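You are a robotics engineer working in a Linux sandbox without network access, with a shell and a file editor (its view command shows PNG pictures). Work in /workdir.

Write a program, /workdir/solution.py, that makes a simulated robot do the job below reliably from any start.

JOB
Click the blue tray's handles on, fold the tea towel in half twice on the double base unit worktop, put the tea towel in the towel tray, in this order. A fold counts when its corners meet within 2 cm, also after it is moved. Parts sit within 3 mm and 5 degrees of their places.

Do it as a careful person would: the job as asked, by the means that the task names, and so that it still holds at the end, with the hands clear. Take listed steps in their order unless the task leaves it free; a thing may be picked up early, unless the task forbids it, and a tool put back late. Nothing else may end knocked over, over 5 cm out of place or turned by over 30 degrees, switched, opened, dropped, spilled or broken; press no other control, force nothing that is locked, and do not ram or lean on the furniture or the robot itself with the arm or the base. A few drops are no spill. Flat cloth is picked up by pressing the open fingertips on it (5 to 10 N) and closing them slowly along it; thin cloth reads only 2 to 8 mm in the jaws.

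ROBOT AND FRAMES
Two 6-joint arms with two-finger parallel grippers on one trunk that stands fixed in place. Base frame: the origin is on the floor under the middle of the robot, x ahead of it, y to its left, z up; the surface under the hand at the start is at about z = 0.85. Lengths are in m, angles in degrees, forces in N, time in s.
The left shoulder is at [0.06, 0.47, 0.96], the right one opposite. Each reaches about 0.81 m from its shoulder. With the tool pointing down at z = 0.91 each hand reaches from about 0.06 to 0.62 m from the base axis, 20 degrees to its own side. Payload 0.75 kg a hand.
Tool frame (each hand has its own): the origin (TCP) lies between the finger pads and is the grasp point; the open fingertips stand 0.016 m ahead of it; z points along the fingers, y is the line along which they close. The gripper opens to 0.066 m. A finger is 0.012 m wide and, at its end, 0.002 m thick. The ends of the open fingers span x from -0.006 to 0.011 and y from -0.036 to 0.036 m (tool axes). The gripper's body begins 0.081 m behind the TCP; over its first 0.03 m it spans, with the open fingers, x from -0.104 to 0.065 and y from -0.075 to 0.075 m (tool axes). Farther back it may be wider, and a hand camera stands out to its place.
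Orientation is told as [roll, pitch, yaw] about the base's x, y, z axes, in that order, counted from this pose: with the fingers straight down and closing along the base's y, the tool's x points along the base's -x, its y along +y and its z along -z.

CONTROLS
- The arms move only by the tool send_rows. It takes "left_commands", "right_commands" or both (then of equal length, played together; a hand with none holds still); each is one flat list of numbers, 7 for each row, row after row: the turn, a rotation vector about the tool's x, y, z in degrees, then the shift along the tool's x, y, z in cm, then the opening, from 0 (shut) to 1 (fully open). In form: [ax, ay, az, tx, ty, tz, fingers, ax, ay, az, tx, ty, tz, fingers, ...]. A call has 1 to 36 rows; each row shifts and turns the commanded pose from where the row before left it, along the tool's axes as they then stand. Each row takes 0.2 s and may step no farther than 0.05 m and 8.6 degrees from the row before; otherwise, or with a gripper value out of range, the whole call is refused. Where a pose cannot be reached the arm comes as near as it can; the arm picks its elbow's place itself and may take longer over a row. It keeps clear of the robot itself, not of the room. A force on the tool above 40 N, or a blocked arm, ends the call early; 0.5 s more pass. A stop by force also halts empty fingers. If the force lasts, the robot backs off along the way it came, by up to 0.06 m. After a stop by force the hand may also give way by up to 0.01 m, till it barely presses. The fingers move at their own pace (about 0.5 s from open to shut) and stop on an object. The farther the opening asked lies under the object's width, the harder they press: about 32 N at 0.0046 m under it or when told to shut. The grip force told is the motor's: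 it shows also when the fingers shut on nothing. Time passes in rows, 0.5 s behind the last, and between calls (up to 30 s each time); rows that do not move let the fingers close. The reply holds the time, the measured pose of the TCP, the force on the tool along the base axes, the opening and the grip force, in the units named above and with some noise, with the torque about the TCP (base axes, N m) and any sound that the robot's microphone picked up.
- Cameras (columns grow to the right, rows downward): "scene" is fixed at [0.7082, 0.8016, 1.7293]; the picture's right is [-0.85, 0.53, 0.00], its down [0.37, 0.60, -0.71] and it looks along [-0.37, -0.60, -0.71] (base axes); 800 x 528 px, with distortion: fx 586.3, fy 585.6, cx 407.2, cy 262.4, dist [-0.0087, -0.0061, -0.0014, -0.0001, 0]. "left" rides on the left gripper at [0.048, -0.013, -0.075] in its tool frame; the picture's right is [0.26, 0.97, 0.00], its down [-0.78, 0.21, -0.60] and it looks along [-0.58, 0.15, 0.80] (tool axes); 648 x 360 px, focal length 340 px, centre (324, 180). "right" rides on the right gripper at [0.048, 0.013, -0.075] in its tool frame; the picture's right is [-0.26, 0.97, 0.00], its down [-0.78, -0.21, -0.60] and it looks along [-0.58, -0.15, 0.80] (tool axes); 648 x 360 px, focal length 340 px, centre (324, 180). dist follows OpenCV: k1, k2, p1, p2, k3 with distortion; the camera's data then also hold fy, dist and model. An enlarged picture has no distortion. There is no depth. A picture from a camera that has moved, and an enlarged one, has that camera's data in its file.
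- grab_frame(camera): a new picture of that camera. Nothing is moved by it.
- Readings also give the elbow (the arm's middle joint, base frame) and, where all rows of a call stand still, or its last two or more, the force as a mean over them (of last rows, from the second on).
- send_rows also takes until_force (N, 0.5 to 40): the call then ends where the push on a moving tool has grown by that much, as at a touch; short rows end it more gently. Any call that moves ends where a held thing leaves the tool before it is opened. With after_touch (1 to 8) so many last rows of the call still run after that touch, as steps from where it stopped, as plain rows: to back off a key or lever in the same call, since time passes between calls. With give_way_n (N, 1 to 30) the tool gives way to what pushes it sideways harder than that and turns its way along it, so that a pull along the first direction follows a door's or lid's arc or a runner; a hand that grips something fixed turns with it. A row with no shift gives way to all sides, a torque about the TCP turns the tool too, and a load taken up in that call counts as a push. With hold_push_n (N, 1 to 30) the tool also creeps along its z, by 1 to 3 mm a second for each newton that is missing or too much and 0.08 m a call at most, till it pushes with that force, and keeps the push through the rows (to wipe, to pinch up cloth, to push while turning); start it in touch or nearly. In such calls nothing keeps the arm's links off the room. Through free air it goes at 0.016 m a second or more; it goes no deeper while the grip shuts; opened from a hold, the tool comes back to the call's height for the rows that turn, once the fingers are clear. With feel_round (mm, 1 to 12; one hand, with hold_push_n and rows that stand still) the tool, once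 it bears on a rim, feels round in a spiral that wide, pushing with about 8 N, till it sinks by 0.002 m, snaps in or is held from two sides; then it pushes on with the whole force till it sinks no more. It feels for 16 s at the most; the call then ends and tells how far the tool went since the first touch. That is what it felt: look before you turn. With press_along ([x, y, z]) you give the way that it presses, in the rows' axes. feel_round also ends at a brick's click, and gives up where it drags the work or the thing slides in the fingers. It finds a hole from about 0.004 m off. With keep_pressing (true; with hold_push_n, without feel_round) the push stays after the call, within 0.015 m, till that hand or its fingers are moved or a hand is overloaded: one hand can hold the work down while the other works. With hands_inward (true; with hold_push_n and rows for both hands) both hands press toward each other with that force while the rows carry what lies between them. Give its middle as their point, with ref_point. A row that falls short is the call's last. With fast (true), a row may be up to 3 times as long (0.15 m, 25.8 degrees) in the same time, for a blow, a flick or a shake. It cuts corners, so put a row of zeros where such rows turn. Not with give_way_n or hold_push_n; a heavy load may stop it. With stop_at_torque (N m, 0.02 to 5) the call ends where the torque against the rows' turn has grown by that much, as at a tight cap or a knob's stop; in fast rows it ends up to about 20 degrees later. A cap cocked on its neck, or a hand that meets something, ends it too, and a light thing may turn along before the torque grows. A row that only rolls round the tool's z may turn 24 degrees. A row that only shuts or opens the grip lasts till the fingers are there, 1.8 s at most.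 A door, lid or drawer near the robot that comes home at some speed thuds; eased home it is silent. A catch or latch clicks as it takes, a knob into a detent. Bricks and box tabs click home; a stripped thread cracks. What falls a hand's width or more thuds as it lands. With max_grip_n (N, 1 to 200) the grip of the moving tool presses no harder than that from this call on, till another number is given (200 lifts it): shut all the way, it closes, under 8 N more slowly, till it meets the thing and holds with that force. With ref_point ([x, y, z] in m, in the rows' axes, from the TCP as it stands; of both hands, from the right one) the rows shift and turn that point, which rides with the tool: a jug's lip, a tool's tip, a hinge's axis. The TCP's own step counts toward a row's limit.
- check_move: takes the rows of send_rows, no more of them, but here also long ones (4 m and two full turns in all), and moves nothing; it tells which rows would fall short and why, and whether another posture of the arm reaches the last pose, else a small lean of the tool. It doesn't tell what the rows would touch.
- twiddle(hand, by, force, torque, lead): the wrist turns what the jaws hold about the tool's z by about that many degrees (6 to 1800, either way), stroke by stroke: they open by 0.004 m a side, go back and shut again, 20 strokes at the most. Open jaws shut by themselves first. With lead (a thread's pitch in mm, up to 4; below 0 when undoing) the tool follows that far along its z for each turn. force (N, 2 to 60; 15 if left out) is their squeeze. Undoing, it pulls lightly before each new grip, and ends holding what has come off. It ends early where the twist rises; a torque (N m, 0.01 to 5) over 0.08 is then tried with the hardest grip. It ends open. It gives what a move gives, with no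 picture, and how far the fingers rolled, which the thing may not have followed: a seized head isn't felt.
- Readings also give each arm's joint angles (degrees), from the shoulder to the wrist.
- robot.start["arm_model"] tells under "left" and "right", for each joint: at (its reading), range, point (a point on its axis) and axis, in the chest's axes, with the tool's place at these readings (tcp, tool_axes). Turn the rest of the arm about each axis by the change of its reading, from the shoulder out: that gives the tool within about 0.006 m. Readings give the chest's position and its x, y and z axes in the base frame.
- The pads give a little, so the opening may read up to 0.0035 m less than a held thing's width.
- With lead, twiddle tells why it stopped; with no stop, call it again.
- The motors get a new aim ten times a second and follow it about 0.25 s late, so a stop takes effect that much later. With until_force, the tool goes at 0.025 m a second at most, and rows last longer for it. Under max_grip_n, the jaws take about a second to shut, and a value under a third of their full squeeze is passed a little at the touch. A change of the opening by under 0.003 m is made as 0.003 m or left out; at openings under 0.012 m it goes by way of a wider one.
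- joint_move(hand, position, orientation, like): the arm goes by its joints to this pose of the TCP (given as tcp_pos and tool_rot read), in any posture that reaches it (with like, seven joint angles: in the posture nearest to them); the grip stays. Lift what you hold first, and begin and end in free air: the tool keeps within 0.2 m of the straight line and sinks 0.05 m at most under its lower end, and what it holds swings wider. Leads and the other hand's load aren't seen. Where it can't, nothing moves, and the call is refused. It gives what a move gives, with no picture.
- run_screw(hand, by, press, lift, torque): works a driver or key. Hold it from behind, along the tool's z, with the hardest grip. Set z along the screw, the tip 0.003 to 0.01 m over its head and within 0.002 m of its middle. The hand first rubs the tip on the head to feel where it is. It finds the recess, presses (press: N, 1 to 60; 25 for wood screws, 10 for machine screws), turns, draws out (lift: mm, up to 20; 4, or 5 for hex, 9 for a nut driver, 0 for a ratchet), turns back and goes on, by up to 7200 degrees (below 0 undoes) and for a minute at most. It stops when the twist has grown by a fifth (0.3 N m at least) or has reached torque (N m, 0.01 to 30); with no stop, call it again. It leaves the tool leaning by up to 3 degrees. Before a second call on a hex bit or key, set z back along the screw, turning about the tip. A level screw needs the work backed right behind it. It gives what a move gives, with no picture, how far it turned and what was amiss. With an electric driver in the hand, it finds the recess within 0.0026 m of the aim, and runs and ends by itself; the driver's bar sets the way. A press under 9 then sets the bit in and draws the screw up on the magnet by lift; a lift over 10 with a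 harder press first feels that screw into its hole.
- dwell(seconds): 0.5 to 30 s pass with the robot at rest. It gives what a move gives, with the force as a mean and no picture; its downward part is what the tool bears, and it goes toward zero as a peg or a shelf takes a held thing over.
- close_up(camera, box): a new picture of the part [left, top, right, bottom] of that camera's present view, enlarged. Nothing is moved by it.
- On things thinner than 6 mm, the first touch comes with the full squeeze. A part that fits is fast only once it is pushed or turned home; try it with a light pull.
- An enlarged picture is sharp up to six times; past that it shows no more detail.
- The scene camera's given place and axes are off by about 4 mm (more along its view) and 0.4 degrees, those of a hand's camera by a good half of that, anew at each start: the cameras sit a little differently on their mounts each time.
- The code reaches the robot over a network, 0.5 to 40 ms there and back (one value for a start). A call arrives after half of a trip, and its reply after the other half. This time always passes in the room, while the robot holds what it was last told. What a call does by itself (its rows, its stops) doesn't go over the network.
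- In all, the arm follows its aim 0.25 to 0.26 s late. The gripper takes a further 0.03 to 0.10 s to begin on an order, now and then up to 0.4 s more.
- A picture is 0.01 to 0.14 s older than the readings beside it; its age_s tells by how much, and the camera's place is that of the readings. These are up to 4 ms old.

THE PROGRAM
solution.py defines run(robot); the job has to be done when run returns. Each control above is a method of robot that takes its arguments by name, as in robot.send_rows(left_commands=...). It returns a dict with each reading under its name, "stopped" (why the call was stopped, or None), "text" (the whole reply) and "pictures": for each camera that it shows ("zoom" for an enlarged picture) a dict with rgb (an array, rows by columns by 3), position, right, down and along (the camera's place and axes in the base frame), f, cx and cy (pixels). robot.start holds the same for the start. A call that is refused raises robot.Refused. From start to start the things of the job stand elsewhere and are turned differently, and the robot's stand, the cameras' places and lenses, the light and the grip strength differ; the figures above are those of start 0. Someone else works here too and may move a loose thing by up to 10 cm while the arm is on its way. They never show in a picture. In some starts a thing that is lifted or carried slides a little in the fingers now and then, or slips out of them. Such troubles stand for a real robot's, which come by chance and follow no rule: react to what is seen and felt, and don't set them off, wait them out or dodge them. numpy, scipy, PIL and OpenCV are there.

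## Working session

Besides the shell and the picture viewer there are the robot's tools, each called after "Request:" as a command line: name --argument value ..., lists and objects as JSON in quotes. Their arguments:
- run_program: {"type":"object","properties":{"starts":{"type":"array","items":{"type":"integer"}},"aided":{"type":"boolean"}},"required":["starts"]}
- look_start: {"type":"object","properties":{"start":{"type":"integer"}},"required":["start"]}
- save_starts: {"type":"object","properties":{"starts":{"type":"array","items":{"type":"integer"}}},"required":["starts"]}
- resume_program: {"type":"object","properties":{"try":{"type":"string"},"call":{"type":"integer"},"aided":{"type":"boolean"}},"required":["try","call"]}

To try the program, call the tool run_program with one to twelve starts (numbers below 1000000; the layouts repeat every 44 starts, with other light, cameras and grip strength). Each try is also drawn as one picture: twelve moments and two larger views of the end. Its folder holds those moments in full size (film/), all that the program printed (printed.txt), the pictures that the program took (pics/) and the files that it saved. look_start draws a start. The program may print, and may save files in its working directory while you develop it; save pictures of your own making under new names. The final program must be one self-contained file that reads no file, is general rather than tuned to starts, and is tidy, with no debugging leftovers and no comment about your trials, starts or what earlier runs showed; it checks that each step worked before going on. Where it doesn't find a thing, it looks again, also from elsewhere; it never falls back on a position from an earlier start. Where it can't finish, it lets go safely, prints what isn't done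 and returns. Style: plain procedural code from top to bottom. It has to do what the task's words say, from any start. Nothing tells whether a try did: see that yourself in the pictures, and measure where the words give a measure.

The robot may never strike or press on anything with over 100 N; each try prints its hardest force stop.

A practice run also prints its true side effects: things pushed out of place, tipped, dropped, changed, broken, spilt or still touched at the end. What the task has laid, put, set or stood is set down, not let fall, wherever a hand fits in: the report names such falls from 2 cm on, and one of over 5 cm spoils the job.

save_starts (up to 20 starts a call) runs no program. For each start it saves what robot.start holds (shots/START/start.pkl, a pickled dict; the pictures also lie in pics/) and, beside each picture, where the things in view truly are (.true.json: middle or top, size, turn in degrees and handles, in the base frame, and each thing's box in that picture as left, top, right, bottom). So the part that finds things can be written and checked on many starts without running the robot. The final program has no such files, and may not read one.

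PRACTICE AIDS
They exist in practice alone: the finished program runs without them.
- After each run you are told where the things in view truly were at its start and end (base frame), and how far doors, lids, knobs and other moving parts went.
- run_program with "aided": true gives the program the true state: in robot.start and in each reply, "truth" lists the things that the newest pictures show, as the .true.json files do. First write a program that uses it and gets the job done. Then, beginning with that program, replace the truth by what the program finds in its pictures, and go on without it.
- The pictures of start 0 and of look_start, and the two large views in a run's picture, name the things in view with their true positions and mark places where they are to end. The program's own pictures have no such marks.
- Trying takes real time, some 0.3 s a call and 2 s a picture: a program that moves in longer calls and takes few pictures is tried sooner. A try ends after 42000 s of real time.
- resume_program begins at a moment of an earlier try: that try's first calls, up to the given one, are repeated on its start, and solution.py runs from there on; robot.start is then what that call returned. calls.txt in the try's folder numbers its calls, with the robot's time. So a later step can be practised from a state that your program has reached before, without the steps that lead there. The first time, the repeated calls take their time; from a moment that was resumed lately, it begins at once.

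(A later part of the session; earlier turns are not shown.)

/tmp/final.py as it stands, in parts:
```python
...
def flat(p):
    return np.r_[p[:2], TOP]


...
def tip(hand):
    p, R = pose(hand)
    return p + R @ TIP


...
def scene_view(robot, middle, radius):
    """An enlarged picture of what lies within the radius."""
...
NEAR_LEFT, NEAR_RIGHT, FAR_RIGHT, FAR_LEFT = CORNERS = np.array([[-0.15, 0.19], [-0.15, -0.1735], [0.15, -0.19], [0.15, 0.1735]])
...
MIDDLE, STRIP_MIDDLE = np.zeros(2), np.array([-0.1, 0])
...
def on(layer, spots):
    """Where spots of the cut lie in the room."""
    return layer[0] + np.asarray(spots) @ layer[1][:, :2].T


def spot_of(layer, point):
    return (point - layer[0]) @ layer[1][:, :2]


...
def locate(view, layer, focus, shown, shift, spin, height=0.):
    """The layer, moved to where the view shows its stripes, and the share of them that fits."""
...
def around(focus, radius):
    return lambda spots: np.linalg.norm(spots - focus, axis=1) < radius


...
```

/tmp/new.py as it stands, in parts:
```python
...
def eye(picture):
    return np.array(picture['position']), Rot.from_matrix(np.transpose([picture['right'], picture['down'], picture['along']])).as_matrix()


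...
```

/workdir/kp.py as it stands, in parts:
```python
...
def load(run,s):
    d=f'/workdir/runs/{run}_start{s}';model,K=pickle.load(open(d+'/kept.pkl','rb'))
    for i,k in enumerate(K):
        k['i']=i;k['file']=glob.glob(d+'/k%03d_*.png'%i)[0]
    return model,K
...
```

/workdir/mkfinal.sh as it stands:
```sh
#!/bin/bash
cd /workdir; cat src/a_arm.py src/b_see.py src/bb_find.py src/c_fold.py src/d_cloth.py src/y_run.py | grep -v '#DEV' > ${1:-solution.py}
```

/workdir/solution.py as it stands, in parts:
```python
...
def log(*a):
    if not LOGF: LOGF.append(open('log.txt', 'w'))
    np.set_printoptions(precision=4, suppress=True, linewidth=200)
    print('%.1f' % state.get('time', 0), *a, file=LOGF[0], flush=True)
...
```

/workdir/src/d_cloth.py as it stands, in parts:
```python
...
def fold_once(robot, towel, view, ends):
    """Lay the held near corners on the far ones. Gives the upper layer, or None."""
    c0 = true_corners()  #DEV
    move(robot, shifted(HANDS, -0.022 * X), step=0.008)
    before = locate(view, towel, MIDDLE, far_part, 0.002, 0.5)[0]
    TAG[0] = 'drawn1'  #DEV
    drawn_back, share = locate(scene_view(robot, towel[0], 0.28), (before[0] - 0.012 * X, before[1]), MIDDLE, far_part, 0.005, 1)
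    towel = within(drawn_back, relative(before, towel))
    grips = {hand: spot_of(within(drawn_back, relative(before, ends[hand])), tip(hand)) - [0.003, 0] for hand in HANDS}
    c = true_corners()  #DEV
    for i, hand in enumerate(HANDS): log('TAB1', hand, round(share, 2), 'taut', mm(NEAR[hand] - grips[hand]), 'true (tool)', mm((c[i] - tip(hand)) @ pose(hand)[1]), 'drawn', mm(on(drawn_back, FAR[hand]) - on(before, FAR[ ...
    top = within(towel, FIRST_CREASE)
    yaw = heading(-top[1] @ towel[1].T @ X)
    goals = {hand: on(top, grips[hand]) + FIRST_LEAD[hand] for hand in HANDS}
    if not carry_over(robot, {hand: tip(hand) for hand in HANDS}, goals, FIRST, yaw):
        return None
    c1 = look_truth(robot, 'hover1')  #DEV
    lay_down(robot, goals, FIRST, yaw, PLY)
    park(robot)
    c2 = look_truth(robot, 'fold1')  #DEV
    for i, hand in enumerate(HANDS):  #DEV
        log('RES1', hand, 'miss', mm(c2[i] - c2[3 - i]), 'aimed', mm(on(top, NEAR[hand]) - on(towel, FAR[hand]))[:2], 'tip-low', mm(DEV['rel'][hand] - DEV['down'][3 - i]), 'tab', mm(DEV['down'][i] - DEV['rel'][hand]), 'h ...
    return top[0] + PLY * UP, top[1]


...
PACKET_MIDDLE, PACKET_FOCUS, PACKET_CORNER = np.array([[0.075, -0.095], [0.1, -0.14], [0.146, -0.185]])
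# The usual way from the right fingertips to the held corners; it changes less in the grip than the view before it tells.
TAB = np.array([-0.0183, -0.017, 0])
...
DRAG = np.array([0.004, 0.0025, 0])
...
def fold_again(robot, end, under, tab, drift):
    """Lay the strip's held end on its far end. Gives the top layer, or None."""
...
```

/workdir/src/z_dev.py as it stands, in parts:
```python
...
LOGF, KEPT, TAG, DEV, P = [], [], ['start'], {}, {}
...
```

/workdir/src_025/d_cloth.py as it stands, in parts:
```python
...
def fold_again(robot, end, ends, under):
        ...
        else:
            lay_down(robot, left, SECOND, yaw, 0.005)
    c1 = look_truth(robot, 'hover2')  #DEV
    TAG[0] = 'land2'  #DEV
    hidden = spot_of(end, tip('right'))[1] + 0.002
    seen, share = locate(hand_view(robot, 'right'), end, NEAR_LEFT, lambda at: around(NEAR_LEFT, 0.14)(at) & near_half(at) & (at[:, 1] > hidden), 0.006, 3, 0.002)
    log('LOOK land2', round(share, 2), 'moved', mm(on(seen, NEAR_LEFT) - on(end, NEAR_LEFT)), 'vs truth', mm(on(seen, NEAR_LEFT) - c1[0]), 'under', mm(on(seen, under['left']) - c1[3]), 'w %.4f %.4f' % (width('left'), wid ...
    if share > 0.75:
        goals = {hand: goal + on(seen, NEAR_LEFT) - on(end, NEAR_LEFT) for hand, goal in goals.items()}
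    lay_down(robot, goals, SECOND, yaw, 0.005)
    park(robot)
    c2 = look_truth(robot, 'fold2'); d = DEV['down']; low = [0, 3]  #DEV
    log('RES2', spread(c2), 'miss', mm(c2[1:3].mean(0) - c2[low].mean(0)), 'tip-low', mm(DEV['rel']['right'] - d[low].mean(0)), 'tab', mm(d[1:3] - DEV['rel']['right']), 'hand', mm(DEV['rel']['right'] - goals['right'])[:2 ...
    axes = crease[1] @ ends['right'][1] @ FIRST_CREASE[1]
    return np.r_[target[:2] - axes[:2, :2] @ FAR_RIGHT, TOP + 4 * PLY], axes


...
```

```bash
cd /workdir; python - <<'E'
import numpy as np
R=np.load('/tmp/dec.npy'); cols='mx my ex ey m1x m1y m2x m2y hx hy tex tey dnx dny fallx fally plx ply trx trz lagx lagy yaw free'.split()
D={c:R[:,i] for i,c in enumerate(cols)}
run=np.repeat([0,1,2,3,4],12); B=np.eye(5)[run]
dm=lambda v:v-B@np.linalg.lstsq(B,v,rcond=None)[0]
rx=dm(D['mx']+D['m1x']*(run<3))
print(rx.std(), D['plx'].mean(), D['free'].mean(), D['plx'][48:].mean(), D['free'][48:].mean())
for a in (0,0.2,0.4):
    print(a,[(b,round((rx+(a-0.4)*dm(D['plx'])+b*dm(D['free'])).std(),2)) for b in (0,0.5,1,1.3,1.6)])
E
sed -n '/^def take_strip_end/,/^def check_packet/p' src/d_cloth.py | grep -v '#DEV'
```

```text
2.8676839280351505 -21.6 354.3833333333333 -21.166666666666668 354.5833333333333
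0 [(0, np.float64(3.0)), (0.5, np.float64(2.64)), (1, np.float64(2.45)), (1.3, np.float64(2.44)), (1.6, np.float64(2.51))]
0.2 [(0, np.float64(2.9)), (0.5, np.float64(2.61)), (1, np.float64(2.51)), (1.3, np.float64(2.55)), (1.6, np.float64(2.67))]
0.4 [(0, np.float64(2.87)), (0.5, np.float64(2.66)), (1, np.float64(2.65)), (1.3, np.float64(2.73)), (1.6, np.float64(2.89))]
def take_strip_end(robot, top, edge):
    """Turn the strip to point away from the robot, with its right end over the worktop's edge, and take that end.

    Gives the strip's far end, the spot of it that lies over the lower corner, the way from the right fingertips to the middle of the
    held corners and how far the right hand's view differs from the scene camera's; or None."""
    axes = turn(UP, 92 - heading(top[1][:, :2] @ (CREASE_END - NEAR_RIGHT))) @ top[1]
    goal = np.array([edge - 0.012, max(-0.045, on(top, NEAR_RIGHT)[1] + 0.075), top[0][2]]) - axes[:, :2] @ NEAR_RIGHT, axes
    for attempt in range(6):
        slid = slide(robot, top, near_half, {'left': np.array([-0.06, 0.1]), 'right': np.array([-0.08, -0.115])}, goal)
        park(robot)
        top, view = find_layer(robot, goal if slid else top, STRIP_MIDDLE, near_half, 0.24)
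        if top is None:
            break
        near_end = locate(view, top, np.array([-0.075, -0.17]), right_end, 0.005, 3)[0]
        if off_goal(near_end, goal, [NEAR_RIGHT, CREASE_END]) < 0.0035 + 0.0005 * attempt:
            ends = take(robot, near_end, {'left': CREASE_END - [0.027, 0], 'right': NEAR_RIGHT + [0.012, 0]}, near_half, edge, SECOND)
            if ends:
                far_end = locate(view, top, NEAR_LEFT, left_end, 0.008, 5)[0]
                low = lower_layer(view, top) or within(top, FIRST_CREASE)
                pair = (NEAR_RIGHT + spot_of(near_end, on(low, FAR_RIGHT))) / 2
                return far_end, spot_of(far_end, on(low, FAR_LEFT)), on(ends['right'], pair) - tip('right'), on(ends['right'], pair) - on(near_end, pair)
            park(robot)
        else:
            top = near_end
    return None


def fold_again(robot, end, under, tab, drift):
    """Lay the strip's held end on its far end. Gives the top layer, or None."""
    back = (NEAREST - tip('right')[0]) * X
    move(robot, shifted(HANDS, back + 0.005 * UP), step=0.015)
    starts = {hand: tip(hand) for hand in HANDS}
    end = end[0] + back + 0.008 * X, end[1]
    end, share = locate(scene_view(robot, on(end, NEAR_LEFT + [0.04, -0.04]), 0.14), end, NEAR_LEFT, left_end, 0.015, 5)
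    pair, target = flat(starts['right'] + TAB + (tab - TAB) * [0.4, 0.6, 0] + 0.006 * X), on(end, (NEAR_LEFT + under) / 2)
    crease = mirror(pair, flat(target + drift * [0.5, 1, 0] + SECOND_LEAD))
    yaw = heading(-crease[1] @ X)
    goals = {hand: crease[0] + crease[1] @ starts[hand] for hand in HANDS}
    if not carry_over(robot, starts, goals, SECOND, yaw):
        return None
    dragged, share = locate(scene_view(robot, on(end, NEAR_LEFT + [0.04, -0.04]), 0.14), (end[0] + DRAG, end[1]), NEAR_LEFT, around(NEAR_LEFT, 0.05), 0.004, 1)
    if share > 0.8:
        goals = {hand: goal + on(dragged, NEAR_LEFT) - on(end, NEAR_LEFT) - DRAG for hand, goal in goals.items()}
    lay_down(robot, goals, SECOND, yaw, 0.005)
    park(robot)
    axes = crease[1] @ end[1] @ FIRST_CREASE[1]
    return np.r_[target[:2] - axes[:2, :2] @ PACKET_CORNER, TOP + 4 * PLY], axes


def check_packet(robot, packet):
```

```bash
cd /workdir; cp -r src src_042; python - <<'E'
p='src/d_cloth.py'; s=open(p).read()
def rep(a,b):
    global s
    assert s.count(a)==1,(a,s.count(a)); s=s.replace(a,b)
a=s.index("# The usual way from the right fingertips"); b=s.index("\n\ndef take_strip_end")
s=s[:a]+'''# The strip's length from its far corner to the middle of the held ones, how far that middle usually lies to the side of the
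# right fingertips, and how far off the goal the hands let go.
STRIP_LENGTH, ASIDE, SECOND_LEAD = 0.374, -0.017, np.array([0, -0.0034, 0])
'''+s[b:]
rep('''    Gives the strip's far end, the spot of it that lies over the lower corner, the way from the right fingertips to the middle of the
    held corners and how far the right hand's view differs from the scene camera's; or None."""''',
'''    Gives the strip's far end, the spot of it that lies over the lower corner, how far the middle of the held corners lies to the
    side of the right fingertips and how far the right hand's view differs from the scene camera's; or None."""''')
rep('''                return far_end, spot_of(far_end, on(low, FAR_LEFT)), on(ends['right'], pair) - tip('right'), on(ends['right'], pair) - on(near_end, pair)
''','''                seen = on(ends['right'], pair)
                return far_end, spot_of(far_end, on(low, FAR_LEFT)), (seen - tip('right'))[1], seen - on(near_end, pair)
''')
rep('''def fold_again(robot, end, under, tab, drift):
    """Lay the strip's held end on its far end. Gives the top layer, or None."""
''','''def fold_again(robot, end, under, aside, drift):
    """Lay the strip's held end on its far end. Gives the top layer, or None."""
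    def look(layer, shown, shift, spin):
        return locate(scene_view(robot, on(layer, NEAR_LEFT + [0.04, -0.04]), 0.14), layer, NEAR_LEFT, shown, shift, spin)

    tab = np.array([0, aside, 0])  #DEV
''')
rep('''    end = end[0] + back + 0.008 * X, end[1]
    end, share = locate(scene_view(robot, on(end, NEAR_LEFT + [0.04, -0.04]), 0.14), end, NEAR_LEFT, left_end, 0.015, 5)
''','''    end, share = look((end[0] + back + 0.008 * X, end[1]), left_end, 0.015, 5)
''')
rep('''    pair, target = flat(starts['right'] + TAB + (tab - TAB) * [0.4, 0.6, 0] + 0.006 * X), on(end, (NEAR_LEFT + under) / 2)
''','''    gripped = STRIP_LENGTH - np.linalg.norm(flat(on(end, NEAR_LEFT)) - flat(starts['right']))
    if share < 0.5 or not 0 < gripped < 0.04:
        return None
    pair, target = flat(starts['right'] + [-gripped, ASIDE + 0.6 * (aside - ASIDE), 0]), on(end, (NEAR_LEFT + under) / 2)
''')
rep('''    dragged, share = locate(scene_view(robot, on(end, NEAR_LEFT + [0.04, -0.04]), 0.14), (end[0] + DRAG, end[1]), NEAR_LEFT, around(NEAR_LEFT, 0.05), 0.004, 1)
''','''    dragged, share = look(end, around(NEAR_LEFT, 0.05), 0.004, 1)
''')
rep(" - on(end, NEAR_LEFT) - DRAG for hand"," - on(end, NEAR_LEFT) for hand")
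rep('''    drawn_back, share = locate(scene_view(robot, towel[0], 0.28), (before[0] - 0.012 * X, before[1]), MIDDLE, far_part, 0.005, 1)
''','''    drawn_back, share = locate(scene_view(robot, towel[0], 0.28), (before[0] - 0.012 * X, before[1]), MIDDLE, far_part, 0.005, 1)
    if share < 0.5:
        return None
''')
open(p,'w').write(s)
E
grep -h "TAB1 left" runs/03[89]*/log.txt runs/04*/log.txt | awk '{print $4}' | sort -n | head -5 | tr '\n' ' '; echo; grep -h "TAB2" runs/03[6-9]*/log.txt runs/04*/log.txt | awk '{print $3}' | sort -n | head -5| tr '\n' ' '; echo
./mk.sh; LIM=0.006 python dry.py 0 7 2>&1 | tail -20; ./mkfinal.sh /tmp/final.py; python -m pyflakes /tmp/final.py; python - <<'E'
import ast,re
src=open('/tmp/final.py').read(); t=ast.parse(src)
names=[n.id for n in ast.walk(t) if isinstance(n,ast.Name) and isinstance(n.ctx,ast.Load)]
for n in t.body:
    d=[n.name] if isinstance(n,ast.FunctionDef) else [x.id for x in ast.walk(n) if isinstance(x,ast.Name) and isinstance(x.ctx,ast.Store)] if isinstance(n,ast.Assign) else []
    for x in d:
        if x not in names: print('unused global',x)
for f in ast.walk(t):
    if isinstance(f,ast.FunctionDef):
        st={x.id for x in ast.walk(f) if isinstance(x,ast.Name) and isinstance(x.ctx,ast.Store)}|{a.arg for a in f.args.args}
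        ld={x.id for x in ast.walk(f) if isinstance(x,ast.Name) and isinstance(x.ctx,ast.Load)}
        if st-ld-{'_'}: print(f.name,'unused',st-ld)
import builtins
alls={x.id for x in ast.walk(t) if isinstance(x,ast.Name) and isinstance(x.ctx,ast.Store)}|{f.name for f in ast.walk(t) if isinstance(f,ast.FunctionDef)}|{a.arg for a in ast.walk(t) if isinstance(a,ast.arg)}|set(dir(builtins))
print('undefined',set(names)-alls); print(len(src.split('\n')),max(map(len,src.split('\n'))))
E
```

```text
0.7 0.82 0.83 0.87 0.88 
0.77 0.79 0.8 0.82 0.82 
-- 0 calls 107 t 225
    singular left 5 #82 fold_again/carry_over; tray right 2 #104 lay_in_tray
-- 7 calls 111 t 227
    bowl left 6 #67 fold_once/carry_over; singular left 4 #82 take_strip_end/take; tray right 2 #108 lay_in_tray
send unused {'numbers'}
undefined {'cv2', 're', 'refusal', 'least_squares', 'Rot', 'map_coordinates', 'CubicSpline', 'np'}
1386 180
python3.13: No module named pyflakes
```

```bash
cd /workdir; ./mkfinal.sh; python -m py_compile solution.py; grep -c "DEV\|log(\|truth" solution.py; cat sp.py
```

```text
0
import sys, numpy as np, ast
for line in sys.stdin:
    if not line.strip(): continue
    s, c = line.split(None, 1); c = np.array(ast.literal_eval(c.strip())) * 1000
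    d = np.linalg.norm(c[:, None] - c, axis=2); d2 = np.linalg.norm((c[:, None] - c)[..., :2], axis=2)
    print(s, 'max3d %.1f xy %.1f' % (d.max(), d2.max()), ' '.join('%d%d:%.0f' % (i, j, d[i, j]) for i, j in ((0, 3), (1, 2), (0, 1), (3, 2), (0, 2), (1, 3))))
```

Request:
run_program --starts '[3000,3001,3002,3003,3004,3005,3006,3007,3008,3009,3010,3011]'

```text
start 3000: the program ran to its end; ended at 345 s after 220 calls; force stops 0; side effects: none; picture: runs/043_start3000/film.png
truly, at the start (base frame, m): towel tray middle [0.384, -0.27, 0.876], turned -99.0 degrees; tray handle middle [0.383, -0.214, 0.877], turned -103.0 degrees; tray handle middle [0.368, -0.303, 0.877], turned -95.0 degrees; tea towel middle [0.45, 0.088, 0.851], its own corners [[0.278, 0.273, 0.855], [0.303, -0.09, 0.854], [0.603, -0.086, 0.852], [0.579, 0.277, 0.851]], 100% lying open; double base unit worktop top [0.598, 0.235, 0.85], turned -90.0 degrees; cloth tray top [0.384, -0.27, 0.854], turned -99.0 degrees; kettle switch middle [0.6, -0.319, 0.888], turned to 0.0 degrees (shut 0.0, open 14.0); mug middle [0.59, -0.49, 0.897], turned -120.0 degrees; kettle lid middle [0.709, -0.303, 1.065], turned to -0.0 degrees (shut 0.0, open 82.0); electric kettle middle [0.699, -0.33, 0.964], turned -110.0 degrees; kettle base middle [0.71, -0.3, 0.861], turned -110.0 degrees; tumbler middle [0.62, -0.65, 0.896], turned -90.0 degrees
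truly, at the end (base frame, m): towel tray middle [0.383, -0.271, 0.876], turned -100.0 degrees; tray handle middle [0.405, -0.145, 0.913], turned -99.0 degrees; tray handle middle [0.362, -0.397, 0.913], turned -99.0 degrees; tea towel middle [0.38, -0.28, 0.861], its own corners [[0.473, -0.2, 0.855], [0.464, -0.211, 0.861], [0.471, -0.203, 0.865], [0.466, -0.213, 0.855]], 27% lying open; double base unit worktop top [0.598, 0.235, 0.85], turned -90.0 degrees; cloth tray top [0.383, -0.271, 0.854], turned -100.0 degrees; steel mixing bowl middle [0.43, 0.44, 0.912], turned -90.0 degrees
truly, parts that move: kettle switch turns from 0 (shut) to 14 (open) degrees: 0 at the start, 0 to 0 on the way, 0 at the end; kettle lid turns from 0 (shut) to 82 (open) degrees: -0 at the start, -0 to -0 on the way, -0 at the end; food waste caddy lid turns from 0 (shut) to 108 (open) degrees: -0 at the start, -0 to -0 on the way, -0 at the end; food waste caddy handle turns from -94 (shut) to 94 (open) degrees: -94 at the start, -94 to -94 on the way, -94 at the end; right double base unit door turns from 0 (shut) to 108 (open) degrees: 0 at the start, 0 to 0 on the way, 0 at the end; left double base unit door turns from 0 (shut) to 108 (open) degrees: 0 at the start, 0 to 0 on the way, 0 at the end; top drawer slides from 0 (shut) to 565 (open) mm: 0 at the start, 0 to 0 on the way, 0 at the end; second drawer slides from 0 (shut) to 565 (open) mm: 0 at the start, 0 to 0 on the way, 0 at the end

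start 3001: the program ran to its end; ended at 289 s after 179 calls; force stops 0; side effects: none; picture: runs/043_start3001/film.png
truly, at the start (base frame, m): towel tray middle [0.384, -0.285, 0.876], turned -86.0 degrees; tray handle middle [0.37, -0.23, 0.877], turned -90.0 degrees; tray handle middle [0.376, -0.32, 0.877], turned -82.0 degrees; tea towel middle [0.494, 0.096, 0.851], its own corners [[0.317, 0.276, 0.855], [0.352, -0.086, 0.854], [0.652, -0.072, 0.852], [0.618, 0.288, 0.851]], 100% lying open; double base unit worktop top [0.598, 0.235, 0.85], turned -90.0 degrees; cloth tray top [0.384, -0.285, 0.854], turned -86.0 degrees; kettle switch middle [0.6, -0.319, 0.888], turned to 0.0 degrees (shut 0.0, open 14.0); kettle lid middle [0.709, -0.304, 1.065], turned to -0.0 degrees (shut 0.0, open 82.0)
truly, at the end (base frame, m): towel tray middle [0.382, -0.286, 0.876], turned -86.0 degrees; tray handle middle [0.372, -0.158, 0.913], turned -86.0 degrees; tray handle middle [0.391, -0.414, 0.913], turned -86.0 degrees; tea towel middle [0.381, -0.29, 0.859], its own corners [[0.445, -0.191, 0.855], [0.437, -0.196, 0.86], [0.447, -0.19, 0.861], [0.442, -0.204, 0.855]], 29% lying open; double base unit worktop top [0.598, 0.235, 0.85], turned -90.0 degrees; cloth tray top [0.382, -0.286, 0.854], turned -86.0 degrees; steel mixing bowl middle [0.43, 0.44, 0.912], turned -90.0 degrees; tumbler middle [0.62, -0.65, 0.896], turned -90.0 degrees
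truly, parts that move: kettle switch turns from 0 (shut) to 14 (open) degrees: 0 at the start, 0 to 0 on the way, 0 at the end; kettle lid turns from 0 (shut) to 82 (open) degrees: -0 at the start, -0 to -0 on the way, -0 at the end; food waste caddy lid turns from 0 (shut) to 108 (open) degrees: -0 at the start, -0 to -0 on the way, -0 at the end; right double base unit door turns from 0 (shut) to 108 (open) degrees: 0 at the start, 0 to 0 on the way, 0 at the end; food waste caddy handle turns from -94 (shut) to 94 (open) degrees: -94 at the start, -94 to -94 on the way, -94 at the end; left double base unit door turns from 0 (shut) to 108 (open) degrees: 0 at the start, 0 to 0 on the way, 0 at the end; top drawer slides from 0 (shut) to 565 (open) mm: 0 at the start, 0 to 0 on the way, 0 at the end; second drawer slides from 0 (shut) to 565 (open) mm: 0 at the start, 0 to 0 on the way, 0 at the end

start 3002: the program ran to its end; ended at 289 s after 180 calls; force stops 0; side effects: none; picture: runs/043_start3002/film.png
truly, at the start (base frame, m): towel tray middle [0.419, -0.266, 0.876], turned -91.0 degrees; tray handle middle [0.41, -0.211, 0.877], turned -95.0 degrees; tray handle middle [0.409, -0.301, 0.877], turned -87.0 degrees; tea towel middle [0.472, 0.096, 0.851], its own corners [[0.312, 0.291, 0.855], [0.314, -0.072, 0.854], [0.614, -0.087, 0.852], [0.612, 0.277, 0.851]], 100% lying open; double base unit worktop top [0.598, 0.235, 0.85], turned -90.0 degrees; cloth tray top [0.419, -0.266, 0.854], turned -91.0 degrees; kettle switch middle [0.6, -0.319, 0.888], turned to 0.0 degrees (shut 0.0, open 14.0); mug middle [0.59, -0.49, 0.897], turned -120.0 degrees; kettle lid middle [0.709, -0.303, 1.065], turned to -0.0 degrees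 (shut 0.0, open 82.0); electric kettle middle [0.699, -0.33, 0.964], turned -110.0 degrees; kettle base middle [0.71, -0.3, 0.861], turned -110.0 degrees; tumbler middle [0.62, -0.65, 0.896], turned -90.0 degrees
truly, at the end (base frame, m): towel tray middle [0.417, -0.265, 0.876], turned -91.0 degrees; tray handle middle [0.419, -0.137, 0.913], turned -92.0 degrees; tray handle middle [0.415, -0.393, 0.913], turned -91.0 degrees; tea towel middle [0.418, -0.289, 0.858], its own corners [[0.487, -0.192, 0.855], [0.485, -0.2, 0.859], [0.494, -0.194, 0.864], [0.483, -0.208, 0.855]], 29% lying open; double base unit worktop top [0.598, 0.235, 0.85], turned -90.0 degrees; cloth tray top [0.417, -0.265, 0.854], turned -91.0 degrees; steel mixing bowl middle [0.43, 0.44, 0.912], turned -90.0 degrees
truly, parts that move: kettle switch turns from 0 (shut) to 14 (open) degrees: 0 at the start, 0 to 0 on the way, 0 at the end; kettle lid turns from 0 (shut) to 82 (open) degrees: -0 at the start, -0 to -0 on the way, -0 at the end; food waste caddy lid turns from 0 (shut) to 108 (open) degrees: -0 at the start, -0 to -0 on the way, -0 at the end; food waste caddy handle turns from -94 (shut) to 94 (open) degrees: -94 at the start, -94 to -94 on the way, -94 at the end; left double base unit door turns from 0 (shut) to 108 (open) degrees: 0 at the start, 0 to 0 on the way, 0 at the end; right double base unit door turns from 0 (shut) to 108 (open) degrees: 0 at the start, 0 to 0 on the way, 0 at the end; top drawer slides from 0 (shut) to 565 (open) mm: 0 at the start, 0 to 0 on the way, 0 at the end; second drawer slides from 0 (shut) to 565 (open) mm: 0 at the start, 0 to 0 on the way, 0 at the end

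start 3003: the program ran to its end; ended at 269 s after 172 calls; force stops 0; side effects: none; picture: runs/043_start3003/film.png
truly, at the start (base frame, m): towel tray middle [0.437, -0.336, 0.876], turned -83.0 degrees; tray handle middle [0.421, -0.283, 0.877], turned -87.0 degrees; tray handle middle [0.432, -0.372, 0.877], turned -79.0 degrees; tea towel middle [0.556, 0.041, 0.851], its own corners [[0.379, 0.221, 0.855], [0.414, -0.141, 0.854], [0.715, -0.128, 0.852], [0.678, 0.233, 0.851]], 100% lying open; double base unit worktop top [0.648, 0.185, 0.85], turned -90.0 degrees; cloth tray top [0.437, -0.336, 0.854], turned -83.0 degrees; steel mixing bowl middle [0.48, 0.39, 0.912], turned -90.0 degrees; kettle switch middle [0.65, -0.369, 0.888], turned to 0.0 degrees (shut 0.0, open 14.0)
truly, at the end (base frame, m): towel tray middle [0.438, -0.336, 0.876], turned -83.0 degrees; tray handle middle [0.421, -0.209, 0.913], turned -82.0 degrees; tray handle middle [0.454, -0.463, 0.913], turned -83.0 degrees; tea towel middle [0.436, -0.337, 0.86], its own corners [[0.51, -0.245, 0.855], [0.503, -0.256, 0.859], [0.509, -0.246, 0.864], [0.505, -0.259, 0.855]], 28% lying open; cloth tray top [0.438, -0.336, 0.854], turned -83.0 degrees; steel mixing bowl middle [0.48, 0.39, 0.912], turned -90.0 degrees
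truly, parts that move: kettle switch turns from 0 (shut) to 14 (open) degrees: 0 at the start, 0 to 0 on the way, 0 at the end; food waste caddy lid turns from 0 (shut) to 108 (open) degrees: -0 at the start, -0 to -0 on the way, -0 at the end; kettle lid turns from 0 (shut) to 82 (open) degrees: -0 at the start, -0 to -0 on the way, -0 at the end; food waste caddy handle turns from -94 (shut) to 94 (open) degrees: -94 at the start, -94 to -94 on the way, -94 at the end; left double base unit door turns from 0 (shut) to 108 (open) degrees: 0 at the start, 0 to 0 on the way, 0 at the end; right double base unit door turns from 0 (shut) to 108 (open) degrees: 0 at the start, 0 to 0 on the way, 0 at the end; top drawer slides from 0 (shut) to 565 (open) mm: 0 at the start, 0 to 0 on the way, 0 at the end; second drawer slides from 0 (shut) to 565 (open) mm: 0 at the start, 0 to 0 on the way, 0 at the end

start 3004: the program ran to its end; ended at 301 s after 190 calls; force stops 0; side effects: none; picture: runs/043_start3004/film.png
truly, at the start (base frame, m): towel tray middle [0.386, -0.29, 0.876], turned -87.0 degrees; tray handle middle [0.373, -0.235, 0.877], turned -91.0 degrees; tray handle middle [0.378, -0.325, 0.877], turned -83.0 degrees; tea towel middle [0.472, 0.096, 0.851], its own corners [[0.311, 0.291, 0.855], [0.314, -0.072, 0.854], [0.615, -0.086, 0.852], [0.612, 0.277, 0.851]], 100% lying open; double base unit worktop top [0.598, 0.235, 0.85], turned -90.0 degrees; cloth tray top [0.386, -0.29, 0.854], turned -87.0 degrees; kettle switch middle [0.6, -0.319, 0.888], turned to 0.0 degrees (shut 0.0, open 14.0); mug middle [0.59, -0.49, 0.897], turned -120.0 degrees; kettle lid middle [0.709, -0.304, 1.065], turned to -0.0 degrees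 (shut 0.0, open 82.0); electric kettle middle [0.699, -0.33, 0.964], turned -110.0 degrees; kettle base middle [0.71, -0.3, 0.861], turned -110.0 degrees; tumbler middle [0.62, -0.65, 0.896], turned -90.0 degrees
truly, at the end (base frame, m): towel tray middle [0.385, -0.291, 0.876], turned -86.0 degrees; tray handle middle [0.377, -0.163, 0.913], turned -86.0 degrees; tray handle middle [0.393, -0.419, 0.913], turned -86.0 degrees; tea towel middle [0.386, -0.292, 0.86], its own corners [[0.456, -0.194, 0.855], [0.452, -0.205, 0.86], [0.459, -0.197, 0.862], [0.449, -0.207, 0.855]], 28% lying open; double base unit worktop top [0.598, 0.235, 0.85], turned -90.0 degrees; cloth tray top [0.385, -0.291, 0.854], turned -86.0 degrees; steel mixing bowl middle [0.43, 0.44, 0.912], turned -90.0 degrees
truly, parts that move: kettle switch turns from 0 (shut) to 14 (open) degrees: 0 at the start, 0 to 0 on the way, 0 at the end; kettle lid turns from 0 (shut) to 82 (open) degrees: -0 at the start, -0 to -0 on the way, -0 at the end; food waste caddy lid turns from 0 (shut) to 108 (open) degrees: -0 at the start, -0 to -0 on the way, -0 at the end; right double base unit door turns from 0 (shut) to 108 (open) degrees: 0 at the start, 0 to 0 on the way, 0 at the end; food waste caddy handle turns from -94 (shut) to 94 (open) degrees: -94 at the start, -94 to -94 on the way, -94 at the end; left double base unit door turns from 0 (shut) to 108 (open) degrees: 0 at the start, 0 to 0 on the way, 0 at the end; top drawer slides from 0 (shut) to 565 (open) mm: 0 at the start, 0 to 0 on the way, 0 at the end; second drawer slides from 0 (shut) to 565 (open) mm: 0 at the start, 0 to 0 on the way, 0 at the end

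start 3005: the program ran to its end; ended at 295 s after 179 calls; force stops 0; side effects: none; picture: runs/043_start3005/film.png
truly, at the start (base frame, m): towel tray middle [0.452, -0.347, 0.876], turned -88.0 degrees; tray handle middle [0.441, -0.293, 0.877], turned -92.0 degrees; tray handle middle [0.443, -0.383, 0.877], turned -84.0 degrees; tea towel middle [0.52, 0.033, 0.851], its own corners [[0.348, 0.218, 0.855], [0.373, -0.145, 0.854], [0.674, -0.14, 0.852], [0.649, 0.222, 0.851]], 100% lying open; double base unit worktop top [0.648, 0.185, 0.85], turned -90.0 degrees; cloth tray top [0.452, -0.347, 0.854], turned -88.0 degrees; kettle switch middle [0.65, -0.369, 0.888], turned to 0.0 degrees (shut 0.0, open 14.0)
truly, at the end (base frame, m): towel tray middle [0.453, -0.348, 0.876], turned -88.0 degrees; tray handle middle [0.449, -0.22, 0.913], turned -88.0 degrees; tray handle middle [0.456, -0.476, 0.913], turned -88.0 degrees; tea towel middle [0.456, -0.35, 0.859], its own corners [[0.531, -0.255, 0.855], [0.525, -0.266, 0.859], [0.533, -0.259, 0.865], [0.529, -0.268, 0.855]], 28% lying open; double base unit worktop top [0.648, 0.185, 0.85], turned -90.0 degrees; cloth tray top [0.453, -0.348, 0.854], turned -88.0 degrees; steel mixing bowl middle [0.48, 0.39, 0.912], turned -90.0 degrees
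truly, parts that move: kettle switch turns from 0 (shut) to 14 (open) degrees: 0 at the start, 0 to 0 on the way, 0 at the end; food waste caddy lid turns from 0 (shut) to 108 (open) degrees: -0 at the start, -0 to -0 on the way, -0 at the end; kettle lid turns from 0 (shut) to 82 (open) degrees: -0 at the start, -0 to -0 on the way, -0 at the end; food waste caddy handle turns from -94 (shut) to 94 (open) degrees: -94 at the start, -94 to -94 on the way, -94 at the end; left double base unit door turns from 0 (shut) to 108 (open) degrees: 0 at the start, 0 to 0 on the way, 0 at the end; right double base unit door turns from 0 (shut) to 108 (open) degrees: 0 at the start, 0 to 0 on the way, 0 at the end; top drawer slides from 0 (shut) to 565 (open) mm: 0 at the start, 0 to 0 on the way, 0 at the end; second drawer slides from 0 (shut) to 565 (open) mm: 0 at the start, 0 to 0 on the way, 0 at the end

start 3006: the program ran to its end; ended at 267 s after 171 calls; force stops 0; side effects: none; picture: runs/043_start3006/film.png
truly, at the start (base frame, m): towel tray middle [0.42, -0.204, 0.876], turned 93.0 degrees; tray handle middle [0.432, -0.259, 0.877], turned 89.0 degrees; tray handle middle [0.428, -0.169, 0.877], turned 97.0 degrees; tea towel middle [0.45, 0.138, 0.851], its own corners [[0.278, 0.323, 0.855], [0.303, -0.04, 0.854], [0.603, -0.036, 0.852], [0.579, 0.327, 0.851]], 100% lying open; double base unit worktop top [0.598, 0.285, 0.85], turned -90.0 degrees; cloth tray top [0.42, -0.204, 0.854], turned 93.0 degrees; kettle switch middle [0.6, -0.269, 0.888], turned to 0.0 degrees (shut 0.0, open 14.0); kettle lid middle [0.709, -0.254, 1.065], turned to -0.0 degrees (shut 0.0, open 82.0); mug middle [0.59, -0.44, 0.897], turned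 -120.0 degrees; electric kettle middle [0.699, -0.28, 0.964], turned -110.0 degrees
truly, at the end (base frame, m): towel tray middle [0.42, -0.204, 0.876], turned 93.0 degrees; tray handle middle [0.425, -0.332, 0.913], turned 93.0 degrees; tray handle middle [0.414, -0.076, 0.913], turned 92.0 degrees; tea towel middle [0.419, -0.204, 0.859], its own corners [[0.492, -0.108, 0.855], [0.478, -0.121, 0.862], [0.49, -0.117, 0.865], [0.487, -0.114, 0.855]], 28% lying open; double base unit worktop top [0.598, 0.285, 0.85], turned -90.0 degrees; cloth tray top [0.42, -0.204, 0.854], turned 93.0 degrees; steel mixing bowl middle [0.43, 0.49, 0.912], turned -90.0 degrees
truly, parts that move: kettle switch turns from 0 (shut) to 14 (open) degrees: 0 at the start, 0 to 0 on the way, 0 at the end; kettle lid turns from 0 (shut) to 82 (open) degrees: -0 at the start, -0 to -0 on the way, -0 at the end; right double base unit door turns from 0 (shut) to 108 (open) degrees: 0 at the start, 0 to 0 on the way, 0 at the end; food waste caddy lid turns from 0 (shut) to 108 (open) degrees: -0 at the start, -0 to -0 on the way, -0 at the end; food waste caddy handle turns from -94 (shut) to 94 (open) degrees: -94 at the start, -94 to -94 on the way, -94 at the end; left double base unit door turns from 0 (shut) to 108 (open) degrees: 0 at the start, 0 to 0 on the way, 0 at the end; top drawer slides from 0 (shut) to 565 (open) mm: 0 at the start, 0 to 0 on the way, 0 at the end; second drawer slides from 0 (shut) to 565 (open) mm: 0 at the start, 0 to 0 on the way, 0 at the end

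start 3007: the program ran to its end; ended at 285 s after 179 calls; force stops 0; side effects: none; picture: runs/043_start3007/film.png
truly, at the start (base frame, m): towel tray middle [0.39, -0.334, 0.876], turned -96.0 degrees; tray handle middle [0.386, -0.279, 0.877], turned -100.0 degrees; tray handle middle [0.376, -0.368, 0.877], turned -92.0 degrees; tea towel middle [0.473, 0.039, 0.851], its own corners [[0.291, 0.213, 0.855], [0.336, -0.147, 0.854], [0.636, -0.125, 0.852], [0.591, 0.235, 0.851]], 100% lying open; double base unit worktop top [0.598, 0.185, 0.85], turned -90.0 degrees; cloth tray top [0.39, -0.334, 0.854], turned -96.0 degrees; steel mixing bowl middle [0.43, 0.39, 0.912], turned -90.0 degrees; kettle switch middle [0.6, -0.369, 0.888], turned to 0.0 degrees (shut 0.0, open 14.0); mug middle [0.59, -0.54, 0.897], turned -120.0 degrees; kettle lid middle [0.709, -0.354, 1.065], turned to -0.0 degrees (shut 0.0, open 82.0); electric kettle middle [0.699, -0.38, 0.964], turned -110.0 degrees; food waste caddy lid middle [0.729, 0.38, 1.045], turned to -0.0 degrees (shut 0.0, open 108.0); food waste caddy middle [0.73, 0.38, 0.944], turned -90.0 degrees; top drawer middle [0.528, -0.475, 0.726], slid to 0.0 (shut 0.0, open 0.565); kettle base middle [0.71, -0.35, 0.861], turned -110.0 degrees; tumbler middle [0.62, -0.7, 0.896], turned -90.0 degrees
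truly, at the end (base frame, m): towel tray middle [0.39, -0.334, 0.876], turned -96.0 degrees; tray handle middle [0.404, -0.207, 0.913], turned -96.0 degrees; tray handle middle [0.376, -0.462, 0.913], turned -97.0 degrees; tea towel middle [0.392, -0.334, 0.859], its own corners [[0.478, -0.248, 0.855], [0.471, -0.257, 0.86], [0.479, -0.253, 0.865], [0.47, -0.261, 0.855]], 28% lying open; double base unit worktop top [0.598, 0.185, 0.85], turned -90.0 degrees; cloth tray top [0.39, -0.334, 0.854], turned -96.0 degrees; steel mixing bowl middle [0.43, 0.39, 0.912], turned -90.0 degrees
truly, parts that move: kettle switch turns from 0 (shut) to 14 (open) degrees: 0 at the start, 0 to 0 on the way, 0 at the end; kettle lid turns from 0 (shut) to 82 (open) degrees: -0 at the start, -0 to -0 on the way, -0 at the end; food waste caddy lid turns from 0 (shut) to 108 (open) degrees: -0 at the start, -0 to -0 on the way, -0 at the end; top drawer slides from 0 (shut) to 565 (open) mm: 0 at the start, 0 to 0 on the way, 0 at the end; right double base unit door turns from 0 (shut) to 108 (open) degrees: 0 at the start, 0 to 0 on the way, 0 at the end; food waste caddy handle turns from -94 (shut) to 94 (open) degrees: -94 at the start, -94 to -94 on the way, -94 at the end; third drawer slides from 0 (shut) to 565 (open) mm: 0 at the start, 0 to 0 on the way, 0 at the end; left double base unit door turns from 0 (shut) to 108 (open) degrees: 0 at the start, 0 to 0 on the way, 0 at the end

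start 3008: the program ran to its end; ended at 288 s after 178 calls; force stops 0; side effects: none; picture: runs/043_start3008/film.png
truly, at the start (base frame, m): towel tray middle [0.389, -0.317, 0.876], turned 98.0 degrees; tray handle middle [0.407, -0.37, 0.877], turned 94.0 degrees; tray handle middle [0.394, -0.28, 0.877], turned 102.0 degrees; tea towel middle [0.431, 0.144, 0.851], its own corners [[0.268, 0.337, 0.855], [0.275, -0.026, 0.854], [0.576, -0.037, 0.852], [0.569, 0.327, 0.851]], 100% lying open; double base unit worktop top [0.598, 0.285, 0.85], turned -90.0 degrees; cloth tray top [0.389, -0.317, 0.854], turned 98.0 degrees; kettle switch middle [0.6, -0.269, 0.888], turned to 0.0 degrees (shut 0.0, open 14.0); mug middle [0.59, -0.44, 0.897], turned -120.0 degrees; kettle lid middle [0.709, -0.254, 1.065], turned to -0.0 degrees (shut 0.0, open 82.0); electric kettle middle [0.699, -0.28, 0.964], turned -110.0 degrees; kettle base middle [0.71, -0.25, 0.861], turned -110.0 degrees
truly, at the end (base frame, m): towel tray middle [0.39, -0.316, 0.876], turned 98.0 degrees; tray handle middle [0.408, -0.443, 0.913], turned 98.0 degrees; tray handle middle [0.372, -0.19, 0.913], turned 98.0 degrees; tea towel middle [0.397, -0.315, 0.86], its own corners [[0.462, -0.207, 0.855], [0.453, -0.225, 0.86], [0.459, -0.216, 0.865], [0.462, -0.222, 0.855]], 28% lying open; double base unit worktop top [0.598, 0.285, 0.85], turned -90.0 degrees; cloth tray top [0.39, -0.316, 0.854], turned 98.0 degrees; steel mixing bowl middle [0.43, 0.49, 0.912], turned -90.0 degrees
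truly, parts that move: kettle switch turns from 0 (shut) to 14 (open) degrees: 0 at the start, 0 to 0 on the way, 0 at the end; kettle lid turns from 0 (shut) to 82 (open) degrees: -0 at the start, -0 to -0 on the way, -0 at the end; right double base unit door turns from 0 (shut) to 108 (open) degrees: 0 at the start, 0 to 0 on the way, 0 at the end; food waste caddy lid turns from 0 (shut) to 108 (open) degrees: -0 at the start, -0 to -0 on the way, -0 at the end; food waste caddy handle turns from -94 (shut) to 94 (open) degrees: -94 at the start, -94 to -94 on the way, -94 at the end; left double base unit door turns from 0 (shut) to 108 (open) degrees: 0 at the start, 0 to 0 on the way, 0 at the end; top drawer slides from 0 (shut) to 565 (open) mm: 0 at the start, 0 to 0 on the way, 0 at the end; second drawer slides from 0 (shut) to 565 (open) mm: 0 at the start, 0 to 0 on the way, 0 at the end

start 3009: the program ran to its end; ended at 284 s after 176 calls; force stops 0; side effects: none; picture: runs/043_start3009/film.png
truly, at the start (base frame, m): towel tray middle [0.399, -0.309, 0.876], turned -87.0 degrees; tray handle middle [0.387, -0.254, 0.877], turned -91.0 degrees; tray handle middle [0.391, -0.344, 0.877], turned -83.0 degrees; tea towel middle [0.468, 0.088, 0.851], its own corners [[0.306, 0.282, 0.855], [0.311, -0.081, 0.854], [0.612, -0.094, 0.852], [0.607, 0.27, 0.851]], 100% lying open; double base unit worktop top [0.598, 0.235, 0.85], turned -90.0 degrees; cloth tray top [0.399, -0.309, 0.854], turned -87.0 degrees; kettle switch middle [0.6, -0.319, 0.888], turned to 0.0 degrees (shut 0.0, open 14.0); kettle lid middle [0.709, -0.303, 1.065], turned to -0.0 degrees (shut 0.0, open 82.0); mug middle [0.59, -0.49, 0.897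], turned -120.0 degrees; electric kettle middle [0.699, -0.33, 0.964], turned -110.0 degrees; steel mixing bowl middle [0.43, 0.44, 0.912], turned -90.0 degrees
truly, at the end (base frame, m): towel tray middle [0.4, -0.307, 0.876], turned -87.0 degrees; tray handle middle [0.394, -0.179, 0.913], turned -87.0 degrees; tray handle middle [0.406, -0.435, 0.913], turned -88.0 degrees; tea towel middle [0.398, -0.309, 0.86], its own corners [[0.476, -0.212, 0.855], [0.466, -0.227, 0.86], [0.476, -0.224, 0.865], [0.467, -0.222, 0.855]], 27% lying open; double base unit worktop top [0.598, 0.235, 0.85], turned -90.0 degrees; cloth tray top [0.4, -0.307, 0.854], turned -87.0 degrees; steel mixing bowl middle [0.43, 0.44, 0.912], turned -90.0 degrees
truly, parts that move: kettle switch turns from 0 (shut) to 14 (open) degrees: 0 at the start, 0 to 0 on the way, 0 at the end; kettle lid turns from 0 (shut) to 82 (open) degrees: -0 at the start, -0 to -0 on the way, -0 at the end; food waste caddy lid turns from 0 (shut) to 108 (open) degrees: -0 at the start, -0 to -0 on the way, -0 at the end; right double base unit door turns from 0 (shut) to 108 (open) degrees: 0 at the start, 0 to 0 on the way, 0 at the end; food waste caddy handle turns from -94 (shut) to 94 (open) degrees: -94 at the start, -94 to -94 on the way, -94 at the end; left double base unit door turns from 0 (shut) to 108 (open) degrees: 0 at the start, 0 to 0 on the way, 0 at the end; top drawer slides from 0 (shut) to 565 (open) mm: 0 at the start, 0 to 0 on the way, 0 at the end; second drawer slides from 0 (shut) to 565 (open) mm: 0 at the start, 0 to 0 on the way, 0 at the end

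start 3010: the program ran to its end; ended at 267 s after 166 calls; force stops 0; side effects: none; picture: runs/043_start3010/film.png
truly, at the start (base frame, m): towel tray middle [0.392, -0.287, 0.876], turned -85.0 degrees; tray handle middle [0.377, -0.233, 0.877], turned -89.0 degrees; tray handle middle [0.385, -0.322, 0.877], turned -81.0 degrees; tea towel middle [0.484, 0.099, 0.851], its own corners [[0.316, 0.288, 0.855], [0.333, -0.075, 0.854], [0.633, -0.078, 0.852], [0.617, 0.285, 0.851]], 100% lying open; double base unit worktop top [0.598, 0.235, 0.85], turned -90.0 degrees; cloth tray top [0.392, -0.287, 0.854], turned -85.0 degrees; kettle switch middle [0.6, -0.319, 0.888], turned to 0.0 degrees (shut 0.0, open 14.0); kettle lid middle [0.709, -0.303, 1.065], turned to -0.0 degrees (shut 0.0, open 82.0); mug middle [0.59, -0.49, 0.897], turned -120.0 degrees; electric kettle middle [0.699, -0.33, 0.964], turned -110.0 degrees; kettle base middle [0.71, -0.3, 0.861], turned -110.0 degrees
truly, at the end (base frame, m): towel tray middle [0.39, -0.287, 0.876], turned -85.0 degrees; tray handle middle [0.379, -0.16, 0.913], turned -85.0 degrees; tray handle middle [0.401, -0.415, 0.913], turned -85.0 degrees; tea towel middle [0.389, -0.291, 0.859], its own corners [[0.464, -0.193, 0.855], [0.453, -0.204, 0.86], [0.457, -0.196, 0.864], [0.459, -0.207, 0.855]], 28% lying open; double base unit worktop top [0.598, 0.235, 0.85], turned -90.0 degrees; cloth tray top [0.39, -0.287, 0.854], turned -85.0 degrees; steel mixing bowl middle [0.43, 0.44, 0.912], turned -90.0 degrees
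truly, parts that move: kettle switch turns from 0 (shut) to 14 (open) degrees: 0 at the start, 0 to 0 on the way, 0 at the end; kettle lid turns from 0 (shut) to 82 (open) degrees: -0 at the start, -0 to -0 on the way, -0 at the end; food waste caddy lid turns from 0 (shut) to 108 (open) degrees: -0 at the start, -0 to -0 on the way, -0 at the end; right double base unit door turns from 0 (shut) to 108 (open) degrees: 0 at the start, 0 to 0 on the way, 0 at the end; food waste caddy handle turns from -94 (shut) to 94 (open) degrees: -94 at the start, -94 to -94 on the way, -94 at the end; left double base unit door turns from 0 (shut) to 108 (open) degrees: 0 at the start, 0 to 0 on the way, 0 at the end; top drawer slides from 0 (shut) to 565 (open) mm: 0 at the start, 0 to 0 on the way, 0 at the end; second drawer slides from 0 (shut) to 565 (open) mm: 0 at the start, 0 to 0 on the way, 0 at the end

start 3011: the program ran to its end; ended at 272 s after 173 calls; force stops 0; side effects: none; picture: runs/043_start3011/film.png
truly, at the start (base frame, m): towel tray middle [0.451, -0.293, 0.876], turned -89.0 degrees; tray handle middle [0.44, -0.238, 0.877], turned -93.0 degrees; tray handle middle [0.442, -0.328, 0.877], turned -85.0 degrees; tea towel middle [0.523, 0.084, 0.851], its own corners [[0.352, 0.269, 0.855], [0.376, -0.093, 0.854], [0.676, -0.09, 0.852], [0.653, 0.273, 0.851]], 100% lying open; double base unit worktop top [0.648, 0.235, 0.85], turned -90.0 degrees; cloth tray top [0.451, -0.293, 0.854], turned -89.0 degrees; kettle switch middle [0.65, -0.319, 0.888], turned to 0.0 degrees (shut 0.0, open 14.0); kettle lid middle [0.759, -0.303, 1.065], turned to -0.0 degrees (shut 0.0, open 82.0); mug middle [0.64, -0.49, 0.897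], turned -120.0 degrees; electric kettle middle [0.749, -0.33, 0.964], turned -110.0 degrees
truly, at the end (base frame, m): towel tray middle [0.452, -0.295, 0.876], turned -89.0 degrees; tray handle middle [0.449, -0.167, 0.913], turned -89.0 degrees; tray handle middle [0.454, -0.423, 0.913], turned -89.0 degrees; tea towel middle [0.457, -0.29, 0.859], its own corners [[0.535, -0.198, 0.855], [0.531, -0.21, 0.86], [0.537, -0.2, 0.865], [0.534, -0.214, 0.855]], 29% lying open; double base unit worktop top [0.648, 0.235, 0.85], turned -90.0 degrees; cloth tray top [0.452, -0.295, 0.854], turned -89.0 degrees; steel mixing bowl middle [0.48, 0.44, 0.912], turned -90.0 degrees
truly, parts that move: kettle switch turns from 0 (shut) to 14 (open) degrees: 0 at the start, 0 to 0 on the way, 0 at the end; kettle lid turns from 0 (shut) to 82 (open) degrees: -0 at the start, -0 to -0 on the way, -0 at the end; food waste caddy lid turns from 0 (shut) to 108 (open) degrees: -0 at the start, -0 to -0 on the way, -0 at the end; right double base unit door turns from 0 (shut) to 108 (open) degrees: 0 at the start, 0 to 0 on the way, 0 at the end; food waste caddy handle turns from -94 (shut) to 94 (open) degrees: -94 at the start, -94 to -94 on the way, -94 at the end; left double base unit door turns from 0 (shut) to 108 (open) degrees: 0 at the start, 0 to 0 on the way, 0 at the end; top drawer slides from 0 (shut) to 565 (open) mm: 0 at the start, 0 to 0 on the way, 0 at the end; second drawer slides from 0 (shut) to 565 (open) mm: 0 at the start, 0 to 0 on the way, 0 at the end
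```

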